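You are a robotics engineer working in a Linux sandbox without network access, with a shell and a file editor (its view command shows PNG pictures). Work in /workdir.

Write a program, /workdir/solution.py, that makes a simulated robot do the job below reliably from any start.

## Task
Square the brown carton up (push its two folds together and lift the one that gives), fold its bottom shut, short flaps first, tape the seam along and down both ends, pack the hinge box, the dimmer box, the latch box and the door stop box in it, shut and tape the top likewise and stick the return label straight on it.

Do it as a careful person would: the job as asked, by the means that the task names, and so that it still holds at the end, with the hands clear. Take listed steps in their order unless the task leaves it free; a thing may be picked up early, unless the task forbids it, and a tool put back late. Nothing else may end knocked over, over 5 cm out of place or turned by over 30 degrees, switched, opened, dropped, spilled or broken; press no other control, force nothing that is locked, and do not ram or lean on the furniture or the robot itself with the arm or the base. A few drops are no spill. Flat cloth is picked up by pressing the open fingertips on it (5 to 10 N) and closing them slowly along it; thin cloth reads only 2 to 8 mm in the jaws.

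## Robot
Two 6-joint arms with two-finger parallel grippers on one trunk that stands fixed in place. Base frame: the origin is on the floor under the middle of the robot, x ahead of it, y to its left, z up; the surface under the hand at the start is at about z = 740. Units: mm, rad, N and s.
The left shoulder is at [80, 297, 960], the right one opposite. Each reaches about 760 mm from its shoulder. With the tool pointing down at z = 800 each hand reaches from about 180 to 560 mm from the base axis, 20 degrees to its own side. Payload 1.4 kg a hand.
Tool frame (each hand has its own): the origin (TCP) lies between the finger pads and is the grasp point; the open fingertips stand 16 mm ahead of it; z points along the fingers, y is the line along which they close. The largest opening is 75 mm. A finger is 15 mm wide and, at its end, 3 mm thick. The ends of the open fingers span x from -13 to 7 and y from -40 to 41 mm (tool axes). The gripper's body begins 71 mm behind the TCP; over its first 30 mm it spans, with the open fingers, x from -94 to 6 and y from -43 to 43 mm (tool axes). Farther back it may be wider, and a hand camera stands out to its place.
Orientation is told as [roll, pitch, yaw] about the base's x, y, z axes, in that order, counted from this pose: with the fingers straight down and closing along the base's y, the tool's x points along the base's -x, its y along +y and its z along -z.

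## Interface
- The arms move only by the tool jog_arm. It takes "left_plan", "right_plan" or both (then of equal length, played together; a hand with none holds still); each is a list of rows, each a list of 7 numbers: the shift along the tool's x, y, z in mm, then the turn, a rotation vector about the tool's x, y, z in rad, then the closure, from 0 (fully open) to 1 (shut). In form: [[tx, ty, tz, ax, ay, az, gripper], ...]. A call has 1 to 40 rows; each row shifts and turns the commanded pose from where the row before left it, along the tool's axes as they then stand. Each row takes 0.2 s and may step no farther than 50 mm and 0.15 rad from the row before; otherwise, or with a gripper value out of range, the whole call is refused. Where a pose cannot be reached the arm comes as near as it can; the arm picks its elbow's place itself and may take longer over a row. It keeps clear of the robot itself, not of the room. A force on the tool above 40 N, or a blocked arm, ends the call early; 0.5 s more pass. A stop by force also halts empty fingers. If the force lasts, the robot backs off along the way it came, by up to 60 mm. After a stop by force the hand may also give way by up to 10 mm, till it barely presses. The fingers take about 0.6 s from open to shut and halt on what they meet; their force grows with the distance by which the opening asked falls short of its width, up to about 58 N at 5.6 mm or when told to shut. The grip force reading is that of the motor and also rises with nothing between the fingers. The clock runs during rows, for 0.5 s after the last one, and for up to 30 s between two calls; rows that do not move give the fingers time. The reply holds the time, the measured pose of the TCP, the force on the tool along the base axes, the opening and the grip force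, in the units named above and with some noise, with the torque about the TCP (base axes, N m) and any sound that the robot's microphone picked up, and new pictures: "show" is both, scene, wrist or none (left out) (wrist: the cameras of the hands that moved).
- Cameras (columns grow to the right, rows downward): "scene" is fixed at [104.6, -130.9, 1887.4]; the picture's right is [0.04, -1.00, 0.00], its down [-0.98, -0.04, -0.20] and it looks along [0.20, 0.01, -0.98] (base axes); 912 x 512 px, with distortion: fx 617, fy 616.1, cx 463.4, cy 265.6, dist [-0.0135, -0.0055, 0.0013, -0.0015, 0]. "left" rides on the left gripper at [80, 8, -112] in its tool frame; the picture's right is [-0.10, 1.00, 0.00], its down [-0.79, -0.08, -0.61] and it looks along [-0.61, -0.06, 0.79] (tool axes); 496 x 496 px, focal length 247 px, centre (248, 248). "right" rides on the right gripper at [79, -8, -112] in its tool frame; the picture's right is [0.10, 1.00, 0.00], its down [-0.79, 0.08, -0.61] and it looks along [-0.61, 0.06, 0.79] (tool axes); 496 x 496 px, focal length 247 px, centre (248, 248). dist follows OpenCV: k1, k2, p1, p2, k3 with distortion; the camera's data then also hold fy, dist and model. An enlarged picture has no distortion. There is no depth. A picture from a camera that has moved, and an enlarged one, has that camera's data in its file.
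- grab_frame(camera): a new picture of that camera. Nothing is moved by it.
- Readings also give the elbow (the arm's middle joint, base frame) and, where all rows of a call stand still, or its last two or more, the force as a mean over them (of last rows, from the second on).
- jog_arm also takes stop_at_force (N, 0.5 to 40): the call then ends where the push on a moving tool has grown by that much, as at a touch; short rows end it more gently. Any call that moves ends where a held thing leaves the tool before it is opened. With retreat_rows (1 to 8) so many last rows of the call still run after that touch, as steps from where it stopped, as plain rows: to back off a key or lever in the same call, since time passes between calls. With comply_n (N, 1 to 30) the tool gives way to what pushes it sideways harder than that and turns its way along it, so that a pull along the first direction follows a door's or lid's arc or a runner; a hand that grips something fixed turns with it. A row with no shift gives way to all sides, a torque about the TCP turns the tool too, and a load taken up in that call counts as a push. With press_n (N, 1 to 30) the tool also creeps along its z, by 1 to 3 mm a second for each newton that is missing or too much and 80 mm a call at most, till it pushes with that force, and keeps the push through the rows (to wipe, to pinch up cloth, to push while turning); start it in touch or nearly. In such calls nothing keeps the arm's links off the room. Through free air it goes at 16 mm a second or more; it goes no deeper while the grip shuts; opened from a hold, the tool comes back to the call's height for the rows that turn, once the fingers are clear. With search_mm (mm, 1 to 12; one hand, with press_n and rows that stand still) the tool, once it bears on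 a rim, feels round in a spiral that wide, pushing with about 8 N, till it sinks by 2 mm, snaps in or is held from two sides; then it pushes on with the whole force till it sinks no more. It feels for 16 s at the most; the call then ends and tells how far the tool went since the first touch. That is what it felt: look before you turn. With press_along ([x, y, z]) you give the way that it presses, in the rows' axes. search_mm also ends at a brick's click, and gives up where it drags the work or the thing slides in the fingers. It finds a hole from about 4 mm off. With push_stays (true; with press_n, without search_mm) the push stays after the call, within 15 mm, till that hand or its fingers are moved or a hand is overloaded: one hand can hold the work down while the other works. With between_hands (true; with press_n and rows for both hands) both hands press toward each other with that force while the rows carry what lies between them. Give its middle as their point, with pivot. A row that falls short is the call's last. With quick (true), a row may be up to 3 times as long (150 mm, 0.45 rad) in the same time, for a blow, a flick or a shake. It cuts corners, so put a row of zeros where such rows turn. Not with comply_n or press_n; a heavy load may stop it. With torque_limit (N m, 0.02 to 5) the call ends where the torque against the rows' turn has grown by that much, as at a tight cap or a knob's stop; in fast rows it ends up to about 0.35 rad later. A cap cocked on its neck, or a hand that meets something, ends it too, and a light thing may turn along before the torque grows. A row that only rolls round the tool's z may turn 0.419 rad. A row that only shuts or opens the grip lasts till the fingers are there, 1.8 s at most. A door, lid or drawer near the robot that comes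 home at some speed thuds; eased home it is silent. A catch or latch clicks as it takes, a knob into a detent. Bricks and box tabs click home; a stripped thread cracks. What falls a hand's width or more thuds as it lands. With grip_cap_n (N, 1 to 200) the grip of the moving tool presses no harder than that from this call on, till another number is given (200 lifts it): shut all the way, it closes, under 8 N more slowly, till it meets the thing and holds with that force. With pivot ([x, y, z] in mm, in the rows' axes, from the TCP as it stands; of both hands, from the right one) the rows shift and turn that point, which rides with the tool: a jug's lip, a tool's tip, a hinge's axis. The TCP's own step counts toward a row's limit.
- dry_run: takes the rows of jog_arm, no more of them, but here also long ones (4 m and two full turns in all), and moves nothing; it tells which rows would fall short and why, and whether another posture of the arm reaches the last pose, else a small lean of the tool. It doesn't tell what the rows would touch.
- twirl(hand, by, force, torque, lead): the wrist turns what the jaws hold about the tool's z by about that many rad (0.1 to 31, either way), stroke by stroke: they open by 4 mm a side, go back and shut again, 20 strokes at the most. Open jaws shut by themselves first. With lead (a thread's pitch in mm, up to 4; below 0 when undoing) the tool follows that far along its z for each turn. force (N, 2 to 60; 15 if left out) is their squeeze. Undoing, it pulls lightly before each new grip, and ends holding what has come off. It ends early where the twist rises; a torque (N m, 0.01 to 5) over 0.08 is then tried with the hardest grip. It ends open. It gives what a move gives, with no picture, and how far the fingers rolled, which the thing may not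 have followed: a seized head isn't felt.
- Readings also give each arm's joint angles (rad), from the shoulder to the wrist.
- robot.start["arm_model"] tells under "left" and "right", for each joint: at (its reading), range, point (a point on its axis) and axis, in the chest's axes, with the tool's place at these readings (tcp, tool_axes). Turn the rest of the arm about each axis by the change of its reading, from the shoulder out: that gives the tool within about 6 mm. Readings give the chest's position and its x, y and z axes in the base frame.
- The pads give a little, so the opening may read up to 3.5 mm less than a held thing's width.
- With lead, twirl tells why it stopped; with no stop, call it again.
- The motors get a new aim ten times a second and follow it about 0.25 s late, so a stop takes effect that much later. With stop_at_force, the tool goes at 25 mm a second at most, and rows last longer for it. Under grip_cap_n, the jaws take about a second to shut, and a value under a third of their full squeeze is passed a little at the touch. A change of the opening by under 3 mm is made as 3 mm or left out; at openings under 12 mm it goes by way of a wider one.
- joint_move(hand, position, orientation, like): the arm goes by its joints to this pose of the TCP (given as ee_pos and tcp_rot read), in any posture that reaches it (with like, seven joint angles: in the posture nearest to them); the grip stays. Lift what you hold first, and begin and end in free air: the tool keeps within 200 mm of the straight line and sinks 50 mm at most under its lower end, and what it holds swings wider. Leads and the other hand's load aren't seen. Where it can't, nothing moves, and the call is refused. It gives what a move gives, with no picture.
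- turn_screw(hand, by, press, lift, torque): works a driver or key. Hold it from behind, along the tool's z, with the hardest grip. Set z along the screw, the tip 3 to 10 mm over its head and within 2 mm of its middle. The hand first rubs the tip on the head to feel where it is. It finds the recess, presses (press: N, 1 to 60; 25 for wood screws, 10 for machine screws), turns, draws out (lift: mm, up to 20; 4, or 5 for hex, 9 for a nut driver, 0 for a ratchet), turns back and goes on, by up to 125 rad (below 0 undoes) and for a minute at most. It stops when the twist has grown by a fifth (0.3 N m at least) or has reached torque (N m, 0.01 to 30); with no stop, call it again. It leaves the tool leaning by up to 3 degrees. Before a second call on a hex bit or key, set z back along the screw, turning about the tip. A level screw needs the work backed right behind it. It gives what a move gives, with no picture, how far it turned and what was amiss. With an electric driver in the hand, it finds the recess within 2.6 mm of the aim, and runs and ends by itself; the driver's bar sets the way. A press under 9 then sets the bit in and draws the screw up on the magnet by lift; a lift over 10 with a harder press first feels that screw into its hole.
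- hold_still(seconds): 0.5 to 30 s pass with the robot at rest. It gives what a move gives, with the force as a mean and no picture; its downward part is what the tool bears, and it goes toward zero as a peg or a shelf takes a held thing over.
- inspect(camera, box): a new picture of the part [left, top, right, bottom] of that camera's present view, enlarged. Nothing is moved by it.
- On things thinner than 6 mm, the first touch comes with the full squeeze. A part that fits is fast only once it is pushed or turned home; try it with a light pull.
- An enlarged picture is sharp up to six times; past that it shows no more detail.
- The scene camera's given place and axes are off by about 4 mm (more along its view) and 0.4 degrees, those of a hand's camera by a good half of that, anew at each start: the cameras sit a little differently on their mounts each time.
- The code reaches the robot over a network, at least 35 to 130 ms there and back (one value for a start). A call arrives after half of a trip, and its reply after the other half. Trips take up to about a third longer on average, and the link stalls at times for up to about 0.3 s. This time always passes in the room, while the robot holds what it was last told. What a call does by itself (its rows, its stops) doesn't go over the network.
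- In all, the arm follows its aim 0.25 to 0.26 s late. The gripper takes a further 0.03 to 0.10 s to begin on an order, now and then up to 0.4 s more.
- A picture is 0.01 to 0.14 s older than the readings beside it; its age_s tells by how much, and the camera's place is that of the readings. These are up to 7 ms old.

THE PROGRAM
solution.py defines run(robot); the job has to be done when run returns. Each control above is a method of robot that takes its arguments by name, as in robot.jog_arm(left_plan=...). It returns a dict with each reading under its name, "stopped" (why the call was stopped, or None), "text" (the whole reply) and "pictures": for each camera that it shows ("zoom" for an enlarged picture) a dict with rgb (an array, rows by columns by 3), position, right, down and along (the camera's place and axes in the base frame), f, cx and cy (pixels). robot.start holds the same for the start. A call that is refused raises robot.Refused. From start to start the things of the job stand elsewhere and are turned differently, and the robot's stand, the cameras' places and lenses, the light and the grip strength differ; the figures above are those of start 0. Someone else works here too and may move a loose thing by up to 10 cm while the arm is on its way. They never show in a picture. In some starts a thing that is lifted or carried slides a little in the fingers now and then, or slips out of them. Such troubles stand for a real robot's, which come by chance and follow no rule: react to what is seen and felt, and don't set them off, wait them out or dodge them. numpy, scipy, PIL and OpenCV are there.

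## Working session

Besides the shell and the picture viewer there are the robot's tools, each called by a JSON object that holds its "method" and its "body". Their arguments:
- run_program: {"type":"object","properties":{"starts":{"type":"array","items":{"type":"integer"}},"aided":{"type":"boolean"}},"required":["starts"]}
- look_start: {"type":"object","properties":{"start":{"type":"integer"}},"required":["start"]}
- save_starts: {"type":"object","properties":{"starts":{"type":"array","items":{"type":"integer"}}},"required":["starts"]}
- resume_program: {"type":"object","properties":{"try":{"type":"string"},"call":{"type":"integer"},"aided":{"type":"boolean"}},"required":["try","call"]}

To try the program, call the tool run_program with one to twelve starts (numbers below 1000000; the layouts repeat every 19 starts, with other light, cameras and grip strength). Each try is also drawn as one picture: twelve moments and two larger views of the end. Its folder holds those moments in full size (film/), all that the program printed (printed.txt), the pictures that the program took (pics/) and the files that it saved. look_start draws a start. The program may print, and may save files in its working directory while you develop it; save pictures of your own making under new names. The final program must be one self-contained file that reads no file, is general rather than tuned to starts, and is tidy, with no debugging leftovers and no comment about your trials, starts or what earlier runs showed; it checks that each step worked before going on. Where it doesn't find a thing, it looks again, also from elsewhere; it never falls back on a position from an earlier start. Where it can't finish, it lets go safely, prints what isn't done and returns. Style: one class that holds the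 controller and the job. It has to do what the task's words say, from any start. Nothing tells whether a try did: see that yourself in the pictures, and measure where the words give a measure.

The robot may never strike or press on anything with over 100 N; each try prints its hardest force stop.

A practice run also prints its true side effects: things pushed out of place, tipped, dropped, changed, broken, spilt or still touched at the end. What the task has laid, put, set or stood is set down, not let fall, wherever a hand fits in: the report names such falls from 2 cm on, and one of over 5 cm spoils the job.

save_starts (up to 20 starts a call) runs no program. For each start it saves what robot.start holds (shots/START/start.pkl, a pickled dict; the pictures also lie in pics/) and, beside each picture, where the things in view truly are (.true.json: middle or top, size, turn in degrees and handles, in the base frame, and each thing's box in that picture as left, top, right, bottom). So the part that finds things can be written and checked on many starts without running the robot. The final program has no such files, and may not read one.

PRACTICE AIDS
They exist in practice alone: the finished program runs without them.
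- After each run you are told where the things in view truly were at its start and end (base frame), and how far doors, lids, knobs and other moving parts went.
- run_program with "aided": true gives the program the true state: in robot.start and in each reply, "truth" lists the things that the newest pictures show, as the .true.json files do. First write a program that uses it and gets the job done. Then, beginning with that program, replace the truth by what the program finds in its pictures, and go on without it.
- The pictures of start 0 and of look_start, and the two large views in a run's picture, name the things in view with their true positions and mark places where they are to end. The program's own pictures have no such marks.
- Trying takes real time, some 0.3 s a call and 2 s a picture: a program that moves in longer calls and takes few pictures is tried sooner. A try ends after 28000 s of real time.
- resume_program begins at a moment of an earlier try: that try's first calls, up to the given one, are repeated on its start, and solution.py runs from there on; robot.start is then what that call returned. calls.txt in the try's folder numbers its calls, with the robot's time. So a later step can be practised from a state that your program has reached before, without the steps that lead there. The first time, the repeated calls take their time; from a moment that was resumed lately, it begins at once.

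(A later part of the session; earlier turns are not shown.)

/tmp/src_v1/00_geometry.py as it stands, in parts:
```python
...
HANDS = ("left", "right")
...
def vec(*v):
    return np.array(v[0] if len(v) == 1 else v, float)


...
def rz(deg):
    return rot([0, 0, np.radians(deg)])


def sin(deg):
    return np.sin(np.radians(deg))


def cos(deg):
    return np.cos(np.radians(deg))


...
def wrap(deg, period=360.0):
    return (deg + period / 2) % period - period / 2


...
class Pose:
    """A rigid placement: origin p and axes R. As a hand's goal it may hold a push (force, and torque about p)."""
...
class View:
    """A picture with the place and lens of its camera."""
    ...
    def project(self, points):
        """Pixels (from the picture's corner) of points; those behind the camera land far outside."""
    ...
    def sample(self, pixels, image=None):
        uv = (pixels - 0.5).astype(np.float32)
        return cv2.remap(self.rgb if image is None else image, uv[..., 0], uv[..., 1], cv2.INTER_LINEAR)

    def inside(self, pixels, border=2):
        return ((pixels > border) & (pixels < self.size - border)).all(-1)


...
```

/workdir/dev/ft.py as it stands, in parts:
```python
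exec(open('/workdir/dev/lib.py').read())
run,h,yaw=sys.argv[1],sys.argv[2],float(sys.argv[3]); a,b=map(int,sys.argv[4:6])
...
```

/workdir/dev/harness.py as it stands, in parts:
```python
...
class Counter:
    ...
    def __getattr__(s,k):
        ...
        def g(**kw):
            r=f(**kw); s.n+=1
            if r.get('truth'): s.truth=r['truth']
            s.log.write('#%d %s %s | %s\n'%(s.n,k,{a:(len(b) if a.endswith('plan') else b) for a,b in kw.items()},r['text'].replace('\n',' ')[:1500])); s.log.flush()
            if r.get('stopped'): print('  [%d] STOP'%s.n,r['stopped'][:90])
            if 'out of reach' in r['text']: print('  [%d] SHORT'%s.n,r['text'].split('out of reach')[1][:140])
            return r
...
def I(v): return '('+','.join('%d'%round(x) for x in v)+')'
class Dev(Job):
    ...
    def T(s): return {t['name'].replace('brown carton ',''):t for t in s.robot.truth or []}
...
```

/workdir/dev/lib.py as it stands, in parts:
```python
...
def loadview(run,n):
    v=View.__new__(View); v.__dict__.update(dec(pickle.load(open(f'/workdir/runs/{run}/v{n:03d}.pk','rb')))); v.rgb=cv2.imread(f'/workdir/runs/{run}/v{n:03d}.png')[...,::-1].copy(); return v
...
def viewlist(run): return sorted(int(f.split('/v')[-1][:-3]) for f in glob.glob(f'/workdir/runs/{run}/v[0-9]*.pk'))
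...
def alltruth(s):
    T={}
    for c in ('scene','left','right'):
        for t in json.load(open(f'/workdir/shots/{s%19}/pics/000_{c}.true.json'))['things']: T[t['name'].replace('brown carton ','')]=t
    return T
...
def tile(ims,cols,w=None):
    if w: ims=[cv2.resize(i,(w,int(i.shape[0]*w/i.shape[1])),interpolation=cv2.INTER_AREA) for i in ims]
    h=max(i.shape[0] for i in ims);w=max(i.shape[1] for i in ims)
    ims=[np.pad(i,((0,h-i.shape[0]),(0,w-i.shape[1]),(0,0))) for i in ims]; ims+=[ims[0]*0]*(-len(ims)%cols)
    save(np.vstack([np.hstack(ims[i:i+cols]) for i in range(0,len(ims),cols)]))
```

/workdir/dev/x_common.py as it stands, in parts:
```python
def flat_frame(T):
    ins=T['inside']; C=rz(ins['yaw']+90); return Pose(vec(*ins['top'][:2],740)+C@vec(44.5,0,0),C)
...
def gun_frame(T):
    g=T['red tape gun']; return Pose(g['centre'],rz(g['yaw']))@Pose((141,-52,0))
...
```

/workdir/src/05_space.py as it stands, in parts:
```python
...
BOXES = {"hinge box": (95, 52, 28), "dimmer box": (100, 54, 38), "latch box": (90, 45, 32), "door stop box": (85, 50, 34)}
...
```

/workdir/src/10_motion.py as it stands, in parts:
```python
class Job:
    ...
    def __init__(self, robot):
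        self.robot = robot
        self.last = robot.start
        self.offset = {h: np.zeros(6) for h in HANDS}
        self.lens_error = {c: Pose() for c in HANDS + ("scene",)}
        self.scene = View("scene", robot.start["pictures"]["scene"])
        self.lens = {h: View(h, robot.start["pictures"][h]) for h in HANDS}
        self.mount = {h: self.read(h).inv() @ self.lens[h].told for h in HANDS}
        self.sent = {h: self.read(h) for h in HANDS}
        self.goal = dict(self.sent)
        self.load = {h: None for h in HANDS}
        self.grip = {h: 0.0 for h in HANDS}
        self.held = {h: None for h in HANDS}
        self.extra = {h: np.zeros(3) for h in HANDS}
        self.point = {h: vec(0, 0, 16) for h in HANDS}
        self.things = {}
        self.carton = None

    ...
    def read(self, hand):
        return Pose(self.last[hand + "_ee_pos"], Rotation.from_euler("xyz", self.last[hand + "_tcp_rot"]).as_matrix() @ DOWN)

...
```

View /tmp/m.png

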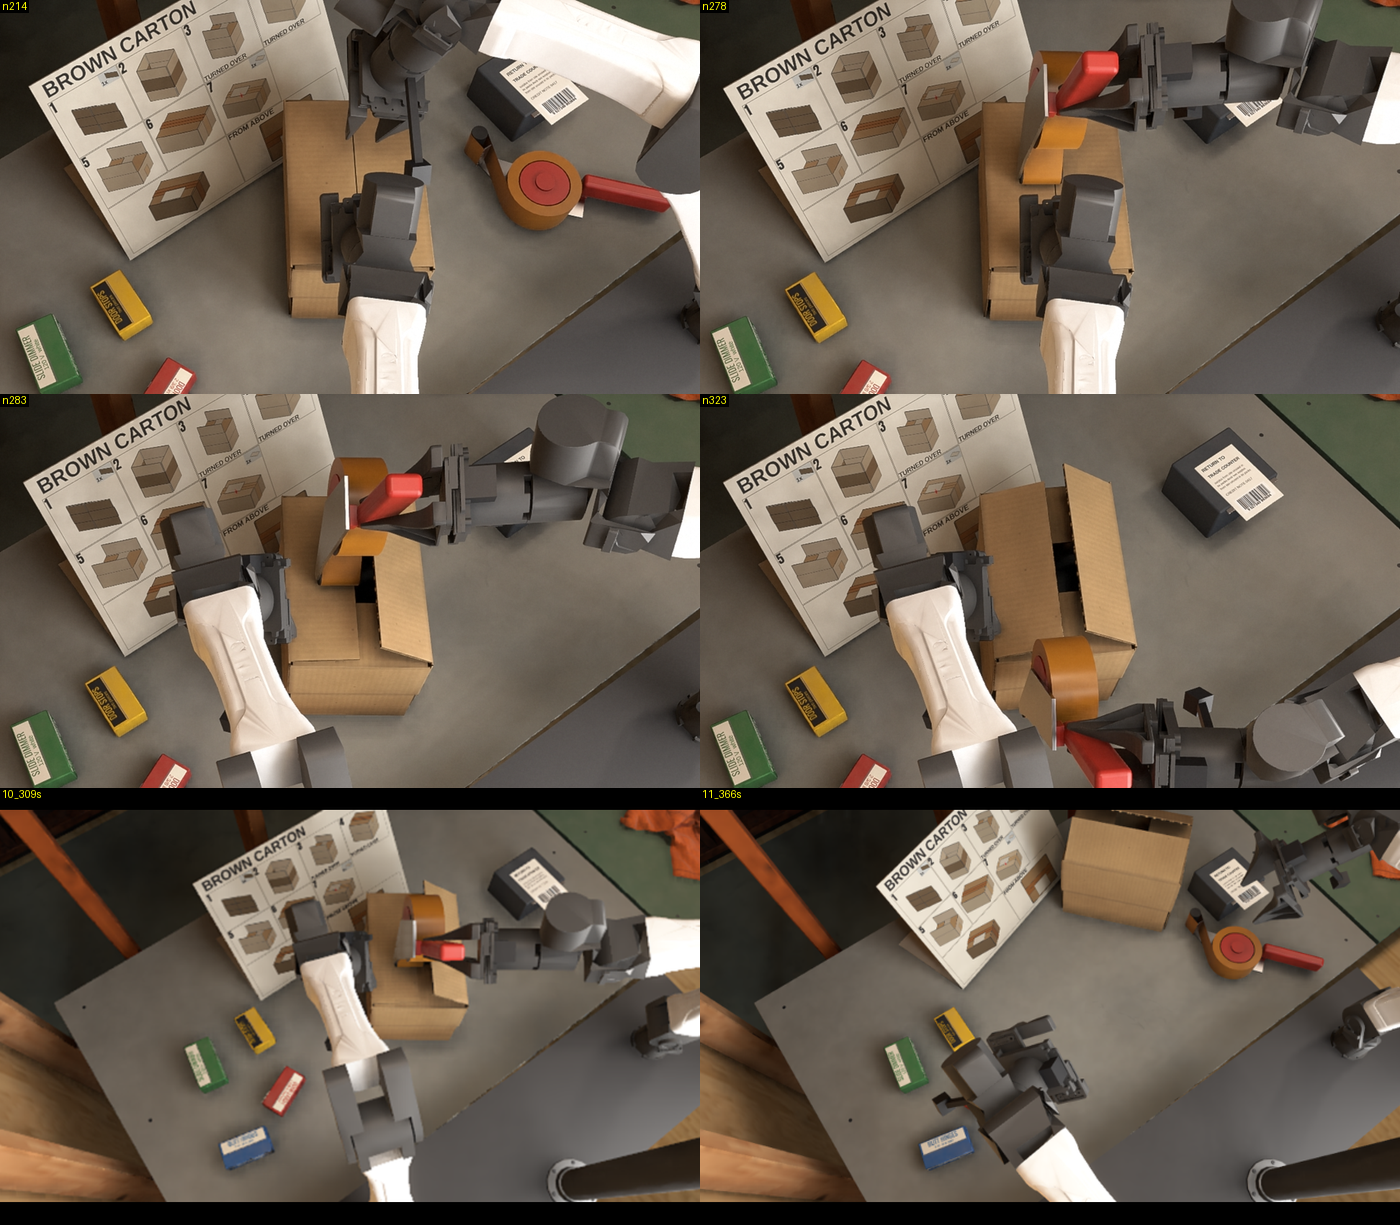

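```bash
cd /workdir && python3 - <<'E'
exec(open('dev/lib.py').read())
ims=[pickle.load(open(f'shots/{s}/start.pkl','rb'))['pictures']['scene']['rgb'] for s in range(19)]
ims=[cv2.putText(i.copy(),str(k),(10,50),0,1.8,(255,255,0),4) for k,i in enumerate(ims)]
tile(ims,4,480)
E
```

```text
(no output)
```

View /tmp/m.png

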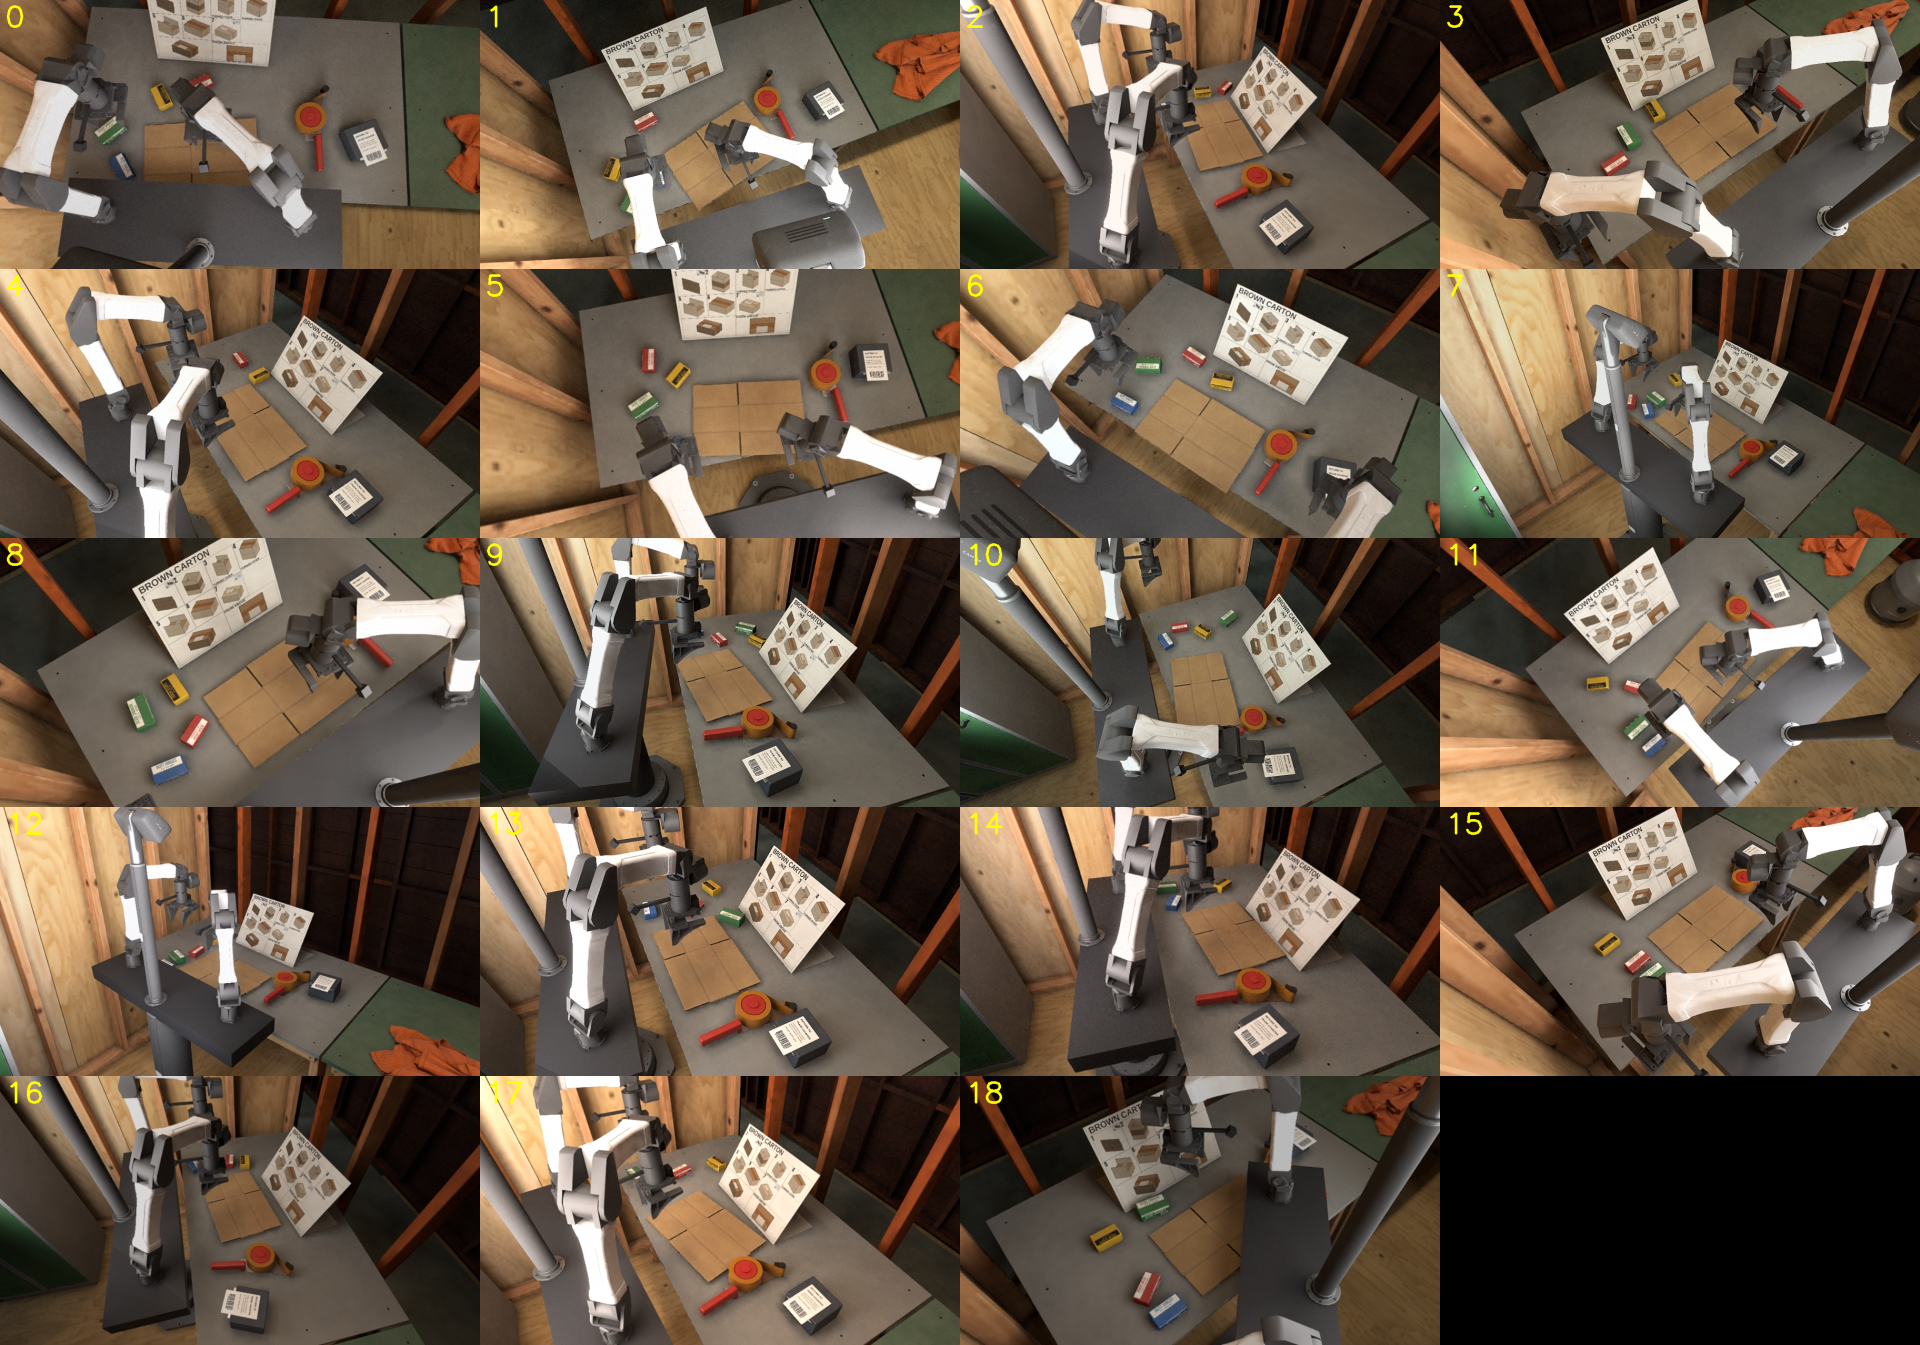

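```bash
cd /workdir && python3 - <<'E'
exec(open('dev/lib.py').read())
ims=[]
for r,ns in (('006_start2',(3,4,9,13)),('006_start18',(3,6,7,16)),('061_start8',None)):
    if ns is None:
        L=[n for n in viewlist(r) if loadview(r,n).name!='scene']; print(L); ns=[L[i] for i in (0,1,2,3,4,5,6,7,8,9,10,11)]+L[-6:-2]
    for n in ns:
        v=loadview(r,n); ims.append(cv2.putText(cv2.resize(v.rgb,(330,330),interpolation=cv2.INTER_AREA),'%d %s'%(n,v.name),(5,20),0,.6,(255,255,0),2))
tile(ims,6)
E
```

```text
Traceback (most recent call last):
  File "<stdin>", line 7, in <module>
  File "<string>", line 4, in loadview
FileNotFoundError: [Errno 2] No such file or directory: '/workdir/runs/006_start2/v003.pk'
```

View /tmp/m.png

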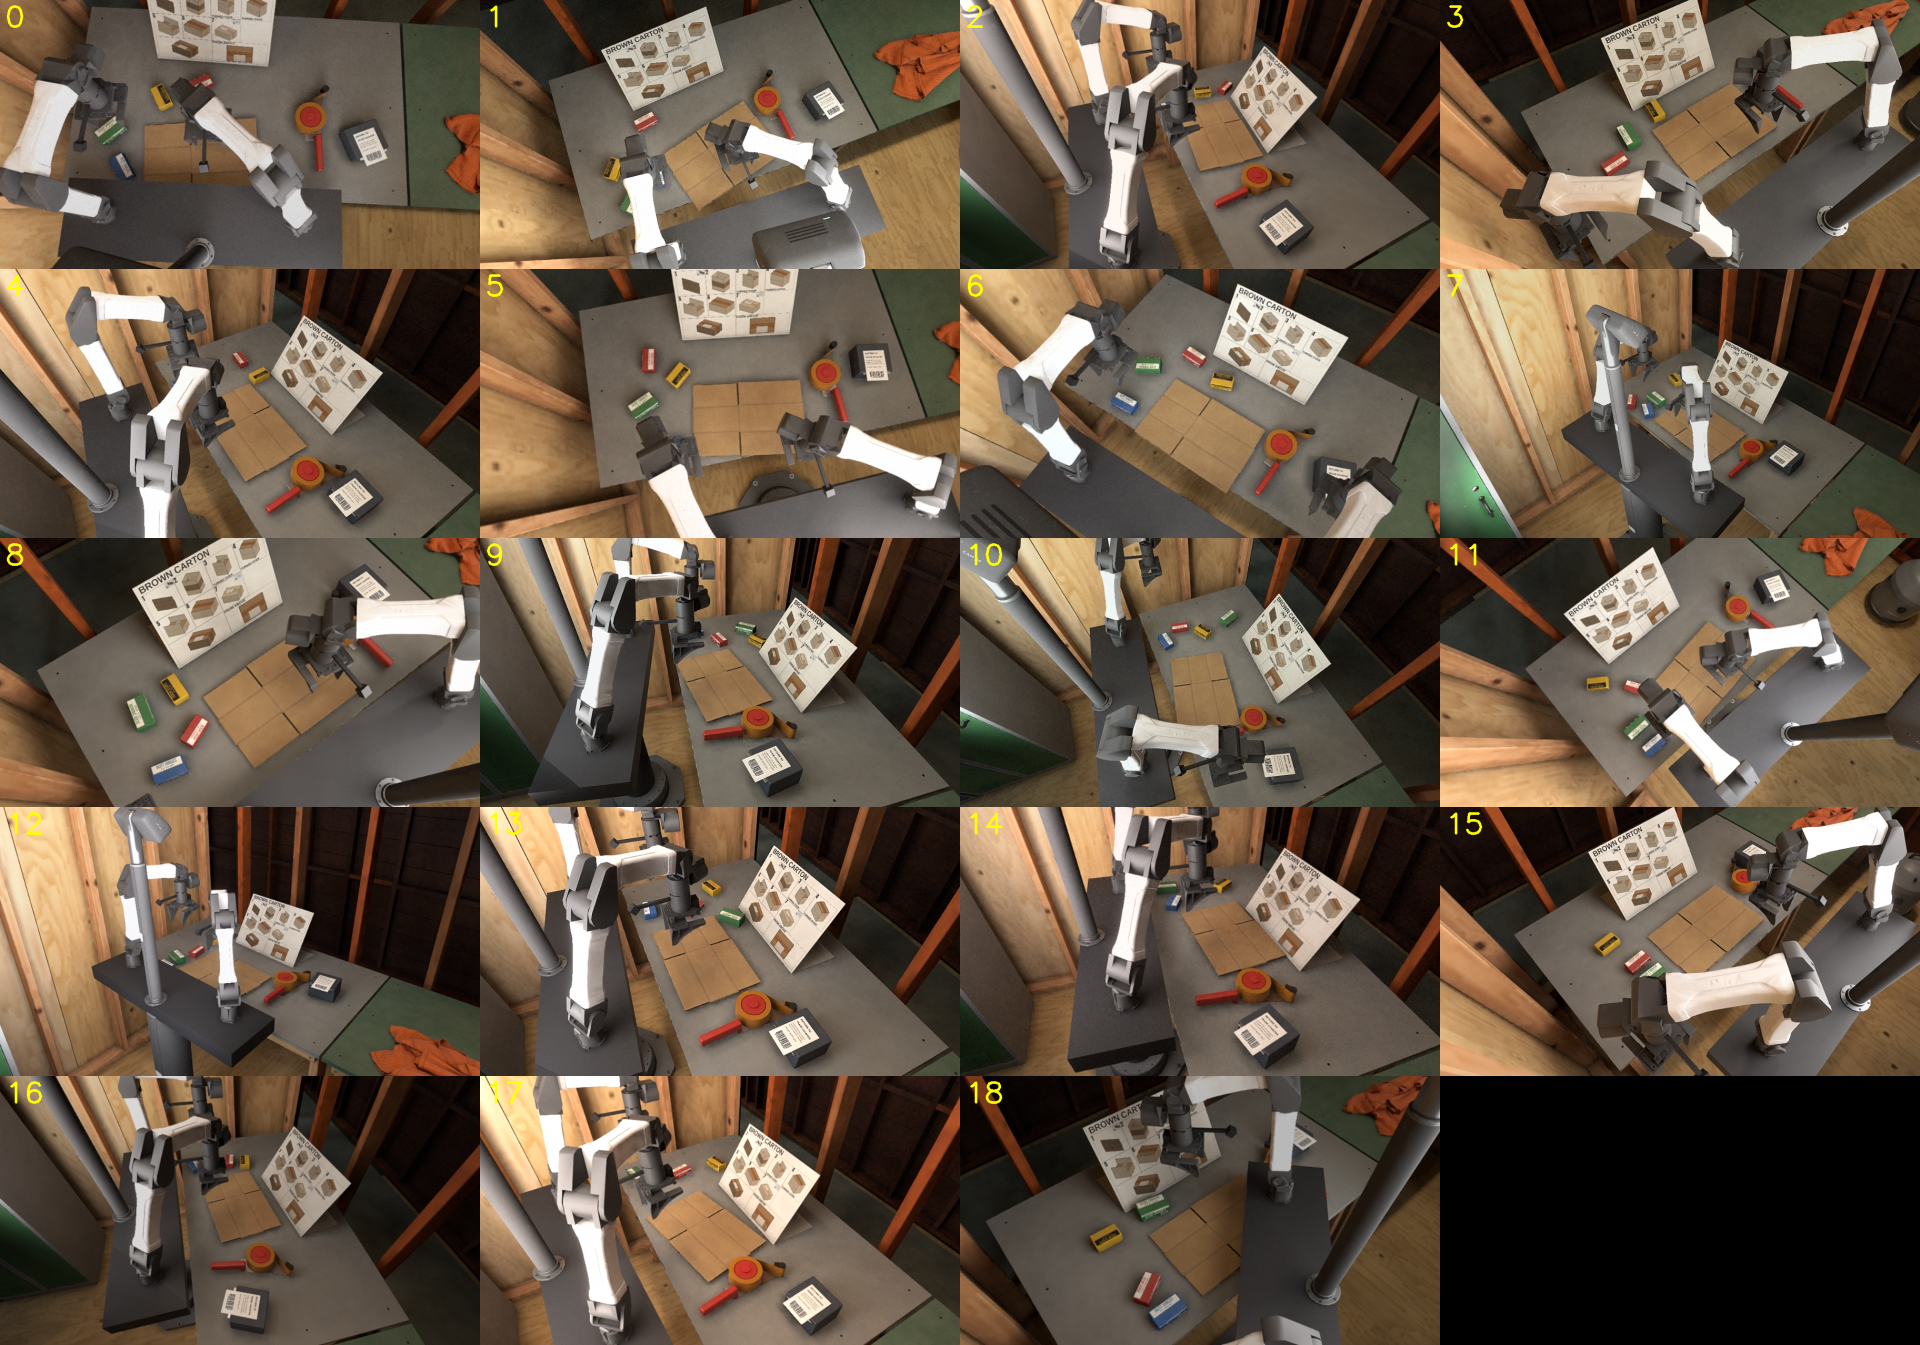

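```bash
cd /workdir && rm /tmp/m.png; ls runs/006_start2 | tr '\n' ' '; python3 - <<'E'
exec(open('dev/lib.py').read())
ims=[]; r='061_start8'
L=[n for n in viewlist(r) if loadview(r,n).name!='scene']; print(L)
for n in L[:18]:
    v=loadview(r,n); ims.append(cv2.putText(cv2.resize(v.rgb,(300,300),interpolation=cv2.INTER_AREA),'%d %s %s'%(n,v.name,I(v.size)),(5,20),0,.6,(255,255,0),2))
tile(ims,6)
E
```

```text
calls.txt ck_cal.pk film.png log.txt printed.txt solution.py t001.pk t004.pk t005.pk t007.pk t008.pk t010.pk t011.pk t013.pk t014.pk t016.pk t017.pk t019.pk t020.pk t022.pk t023.pk t024.pk v001.pk v001.png v004.pk v004.png v005.pk v005.png v007.pk v007.png v008.pk v008.png v010.pk v010.png v011.pk v011.png v013.pk v013.png v014.pk v014.png v016.pk v016.png v017.pk v017.png v019.pk v019.png v020.pk v020.png v022.pk v022.png v023.pk v023.png v024.pk v024.png [25, 26, 31, 32, 65, 66, 69, 70, 96, 97, 218, 219, 226, 228, 229, 339, 340]
```

View /tmp/m.png

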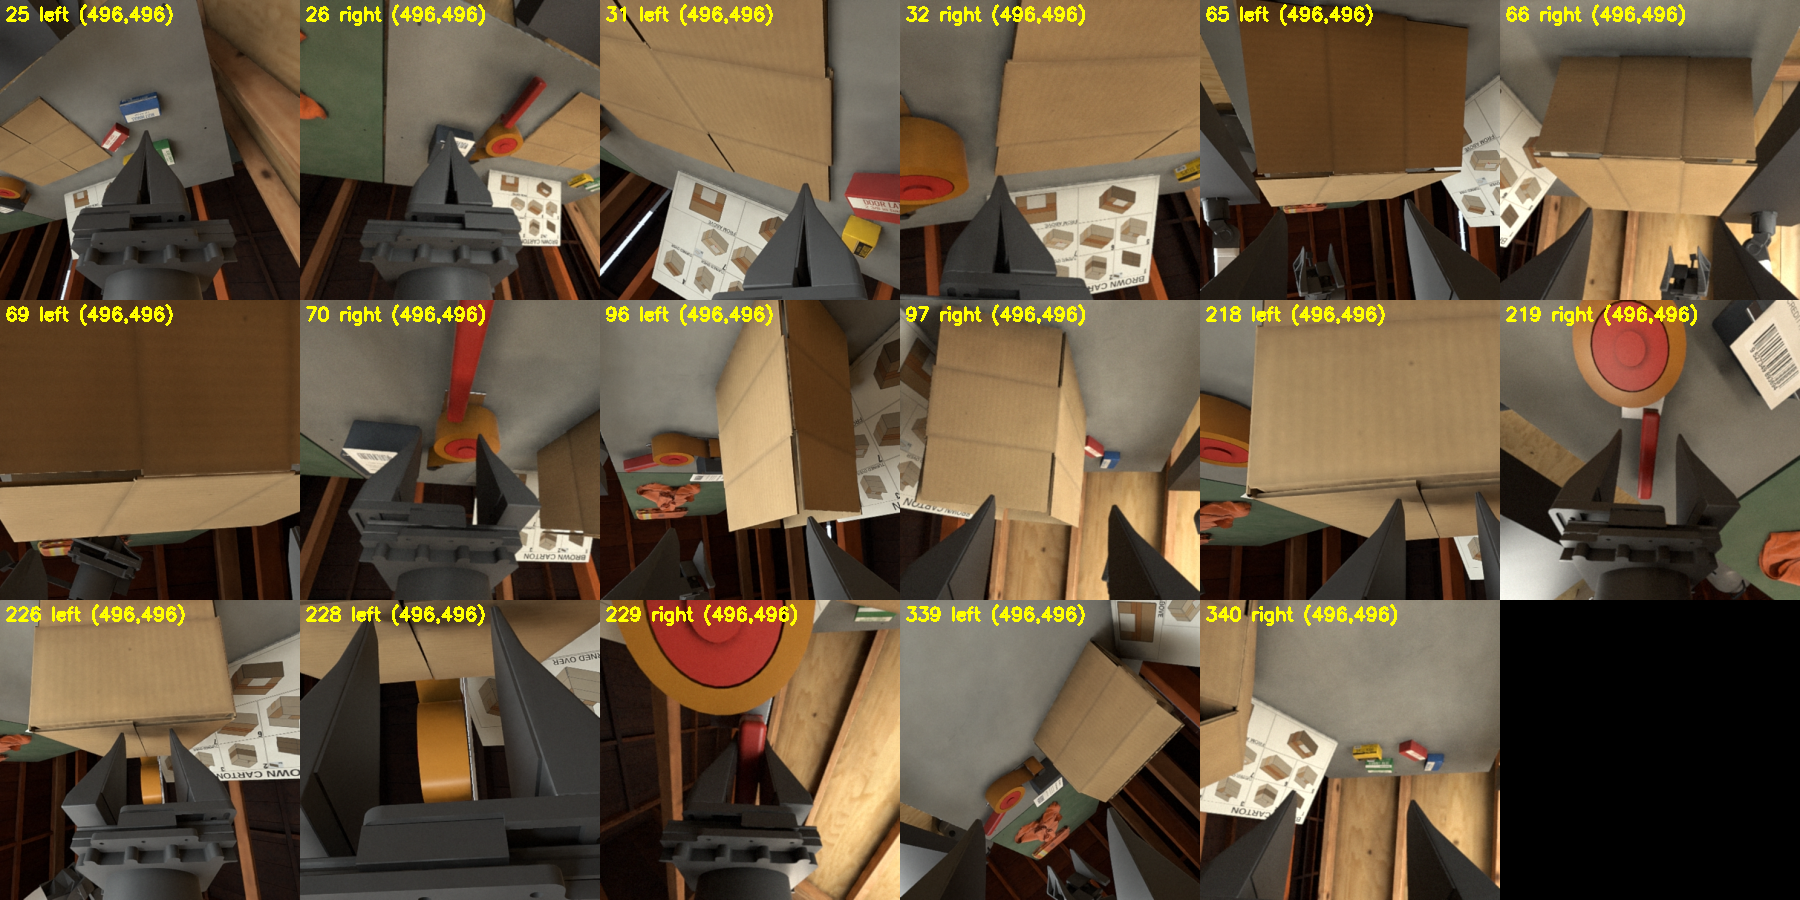

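```bash
cd /workdir && cat > /tmp/c1.py <<'E'
exec(open('dev/lib.py').read()+open('dev/x_common.py').read())
import collections
D=collections.defaultdict(list)
def px(v,p):
    u=v.project(vec(p)); 
    return v.sample(u[None,None],cv2.blur(v.rgb,(2,2)))[0,0].astype(float) if v.inside(u) else None
G=[]
for s in range(19):
    st=pickle.load(open(f'shots/{s}/start.pkl','rb')); T=alltruth(s); F=flat_frame(T)
    for c in ('scene','left','right'):
        v=View(c,st['pictures'][c])
        g=[px(v,(x,y,740)) for x in range(300,700,25) for y in range(-450,500,25)]; g=vec([a for a in g if a is not None])
        if len(g)<50: continue
        g=g[(np.ptp(g,axis=1)<.3*g.max(1))&(g.max(1)>70)]; g=np.median(g,0); G.append(g)
        im=cv2.cvtColor(np.clip(cv2.GaussianBlur(v.rgb,(0,0),.8)/g*g.mean()/255,0,9).astype(np.float32),cv2.COLOR_RGB2HSV); im[...,2]*=255/g.mean(); im[...,0]=wrap(im[...,0]-120)+120
        def add(k,P,minS=.22,hr=(-60,300)):
            u=v.project(P); u=u[v.inside(u)]
            if len(u)>5:
                a=im[u[:,1].astype(int),u[:,0].astype(int)]; a=a[(a[:,1]>minS)&(a[:,0]>hr[0])&(a[:,0]<hr[1])&(a[:,2]>.25)]
                if len(a)>.2*len(P): D[k].append(np.r_[np.percentile(a,15,0),np.median(a,0),np.percentile(a,85,0)])
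        r=np.random.default_rng(0).uniform(-.5,.5,(200,3))
        add('card',F(r*(240,380,0)+(0,-87,8)))
        add('table',r*(300,900,0)+(480,0,740),-1)
        for n in BOXES:
            if n in T: add(n,Pose(T[n]['centre'],rz(T[n]['yaw']))(r*BOXES[n]*.9))
        if 'red tape gun' in T:
            Gn=gun_frame(T); add('handle',Gn(r*(100,8,8)+(-230,34,0))); a=r[:,0]*360; add('roll',Gn(np.c_[-107+44*cos(a),60+44*sin(a),24+0*a]),hr=(15,60))
        if 'return label' in T: add('label',Pose(T['return label']['centre'],rz(T['return label']['yaw']))(r*(60,100,0)),-1)
np.set_printoptions(precision=2)
G=vec(G); print('grey',np.percentile(G.mean(1),(0,50,100)),np.percentile(G[:,0]/G[:,1],(0,50,100)),np.percentile(G[:,2]/G[:,1],(0,50,100)))
for k,a in D.items():
    a=vec(a); print(k,len(a),*['%s[%s]'%('HSV'[i],' '.join('%.2f'%x if i else '%.0f'%x for x in (np.percentile(a[:,i],8),a[:,3+i].min(),np.median(a[:,3+i]),a[:,3+i].max(),np.percentile(a[:,6+i],92)))) for i in range(3)])
for r in ('006_start2','006_start8'):
  for c in HANDS:
    o=[]
    for n in viewlist(r):
        v=loadview(r,n)
        if v.name!=c: continue
        g=[px(v,(x,y,740)) for x in range(300,700,25) for y in range(-450,500,25)]; g=vec([a for a in g if a is not None]); g=g[(np.ptp(g,axis=1)<.3*g.max(1))&(g.max(1)>90)]; o.append('%d/%.2f/%.2f'%(np.median(g[:,1]),np.median(g[:,0]/g[:,1]),np.median(g[:,2]/g[:,1])))
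    print(r,c,*o)
E
python3 /tmp/c1.py
```

```text
grey [ 82.67 108.   135.33] [0.97 1.07 1.16] [0.84 0.91 0.99]
card 55 H[30 30 32 35 34] S[0.35 0.36 0.40 0.44 0.47] V[0.85 1.04 1.32 1.47 1.50]
table 57 H[13 30 33 199 229] S[0.01 0.02 0.16 0.41 0.44] V[0.62 1.00 1.13 1.30 1.46]
hinge box 36 H[217 32 220 221 223] S[0.29 0.38 0.54 0.64 0.64] V[0.56 0.46 1.27 1.52 1.53]
dimmer box 39 H[74 30 126 137 137] S[0.26 0.30 0.35 0.48 0.45] V[0.41 0.32 0.91 1.12 1.16]
latch box 46 H[-1 0 3 30 29] S[0.26 0.33 0.57 0.63 0.65] V[0.44 0.38 1.27 1.50 1.52]
door stop box 44 H[35 31 44 48 47] S[0.34 0.37 0.66 0.80 0.79] V[0.53 0.32 1.21 1.68 1.76]
handle 19 H[2 2 4 6 6] S[0.55 0.56 0.72 0.77 0.78] V[0.69 0.74 1.33 1.56 1.53]
roll 21 H[23 26 31 33 33] S[0.42 0.28 0.75 0.80 0.81] V[0.39 0.43 1.30 1.43 1.44]
label 27 H[2 2 210 237 254] S[0.01 0.01 0.03 0.09 0.11] V[0.56 0.46 1.90 2.20 2.25]
006_start2 left 128/1.06/0.91 110/1.06/0.91 113/1.07/0.90 107/1.04/0.93 116/1.07/0.90 120/1.06/0.91 123/1.06/0.90
006_start2 right 120/1.09/0.91 132/1.08/0.91 120/1.10/0.91 108/1.10/0.91 119/1.10/0.91 113/1.09/0.91 125/1.09/0.91
006_start8 left 120/1.03/0.91 110/1.03/0.91 106/1.03/0.91 110/1.03/0.92 114/1.04/0.90 111/1.03/0.91 109/1.04/0.91
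006_start8 right 125/1.06/0.88 133/1.06/0.88 125/1.07/0.87 103/1.07/0.86 111/1.07/0.86 127/1.06/0.87 135/1.06/0.88
```

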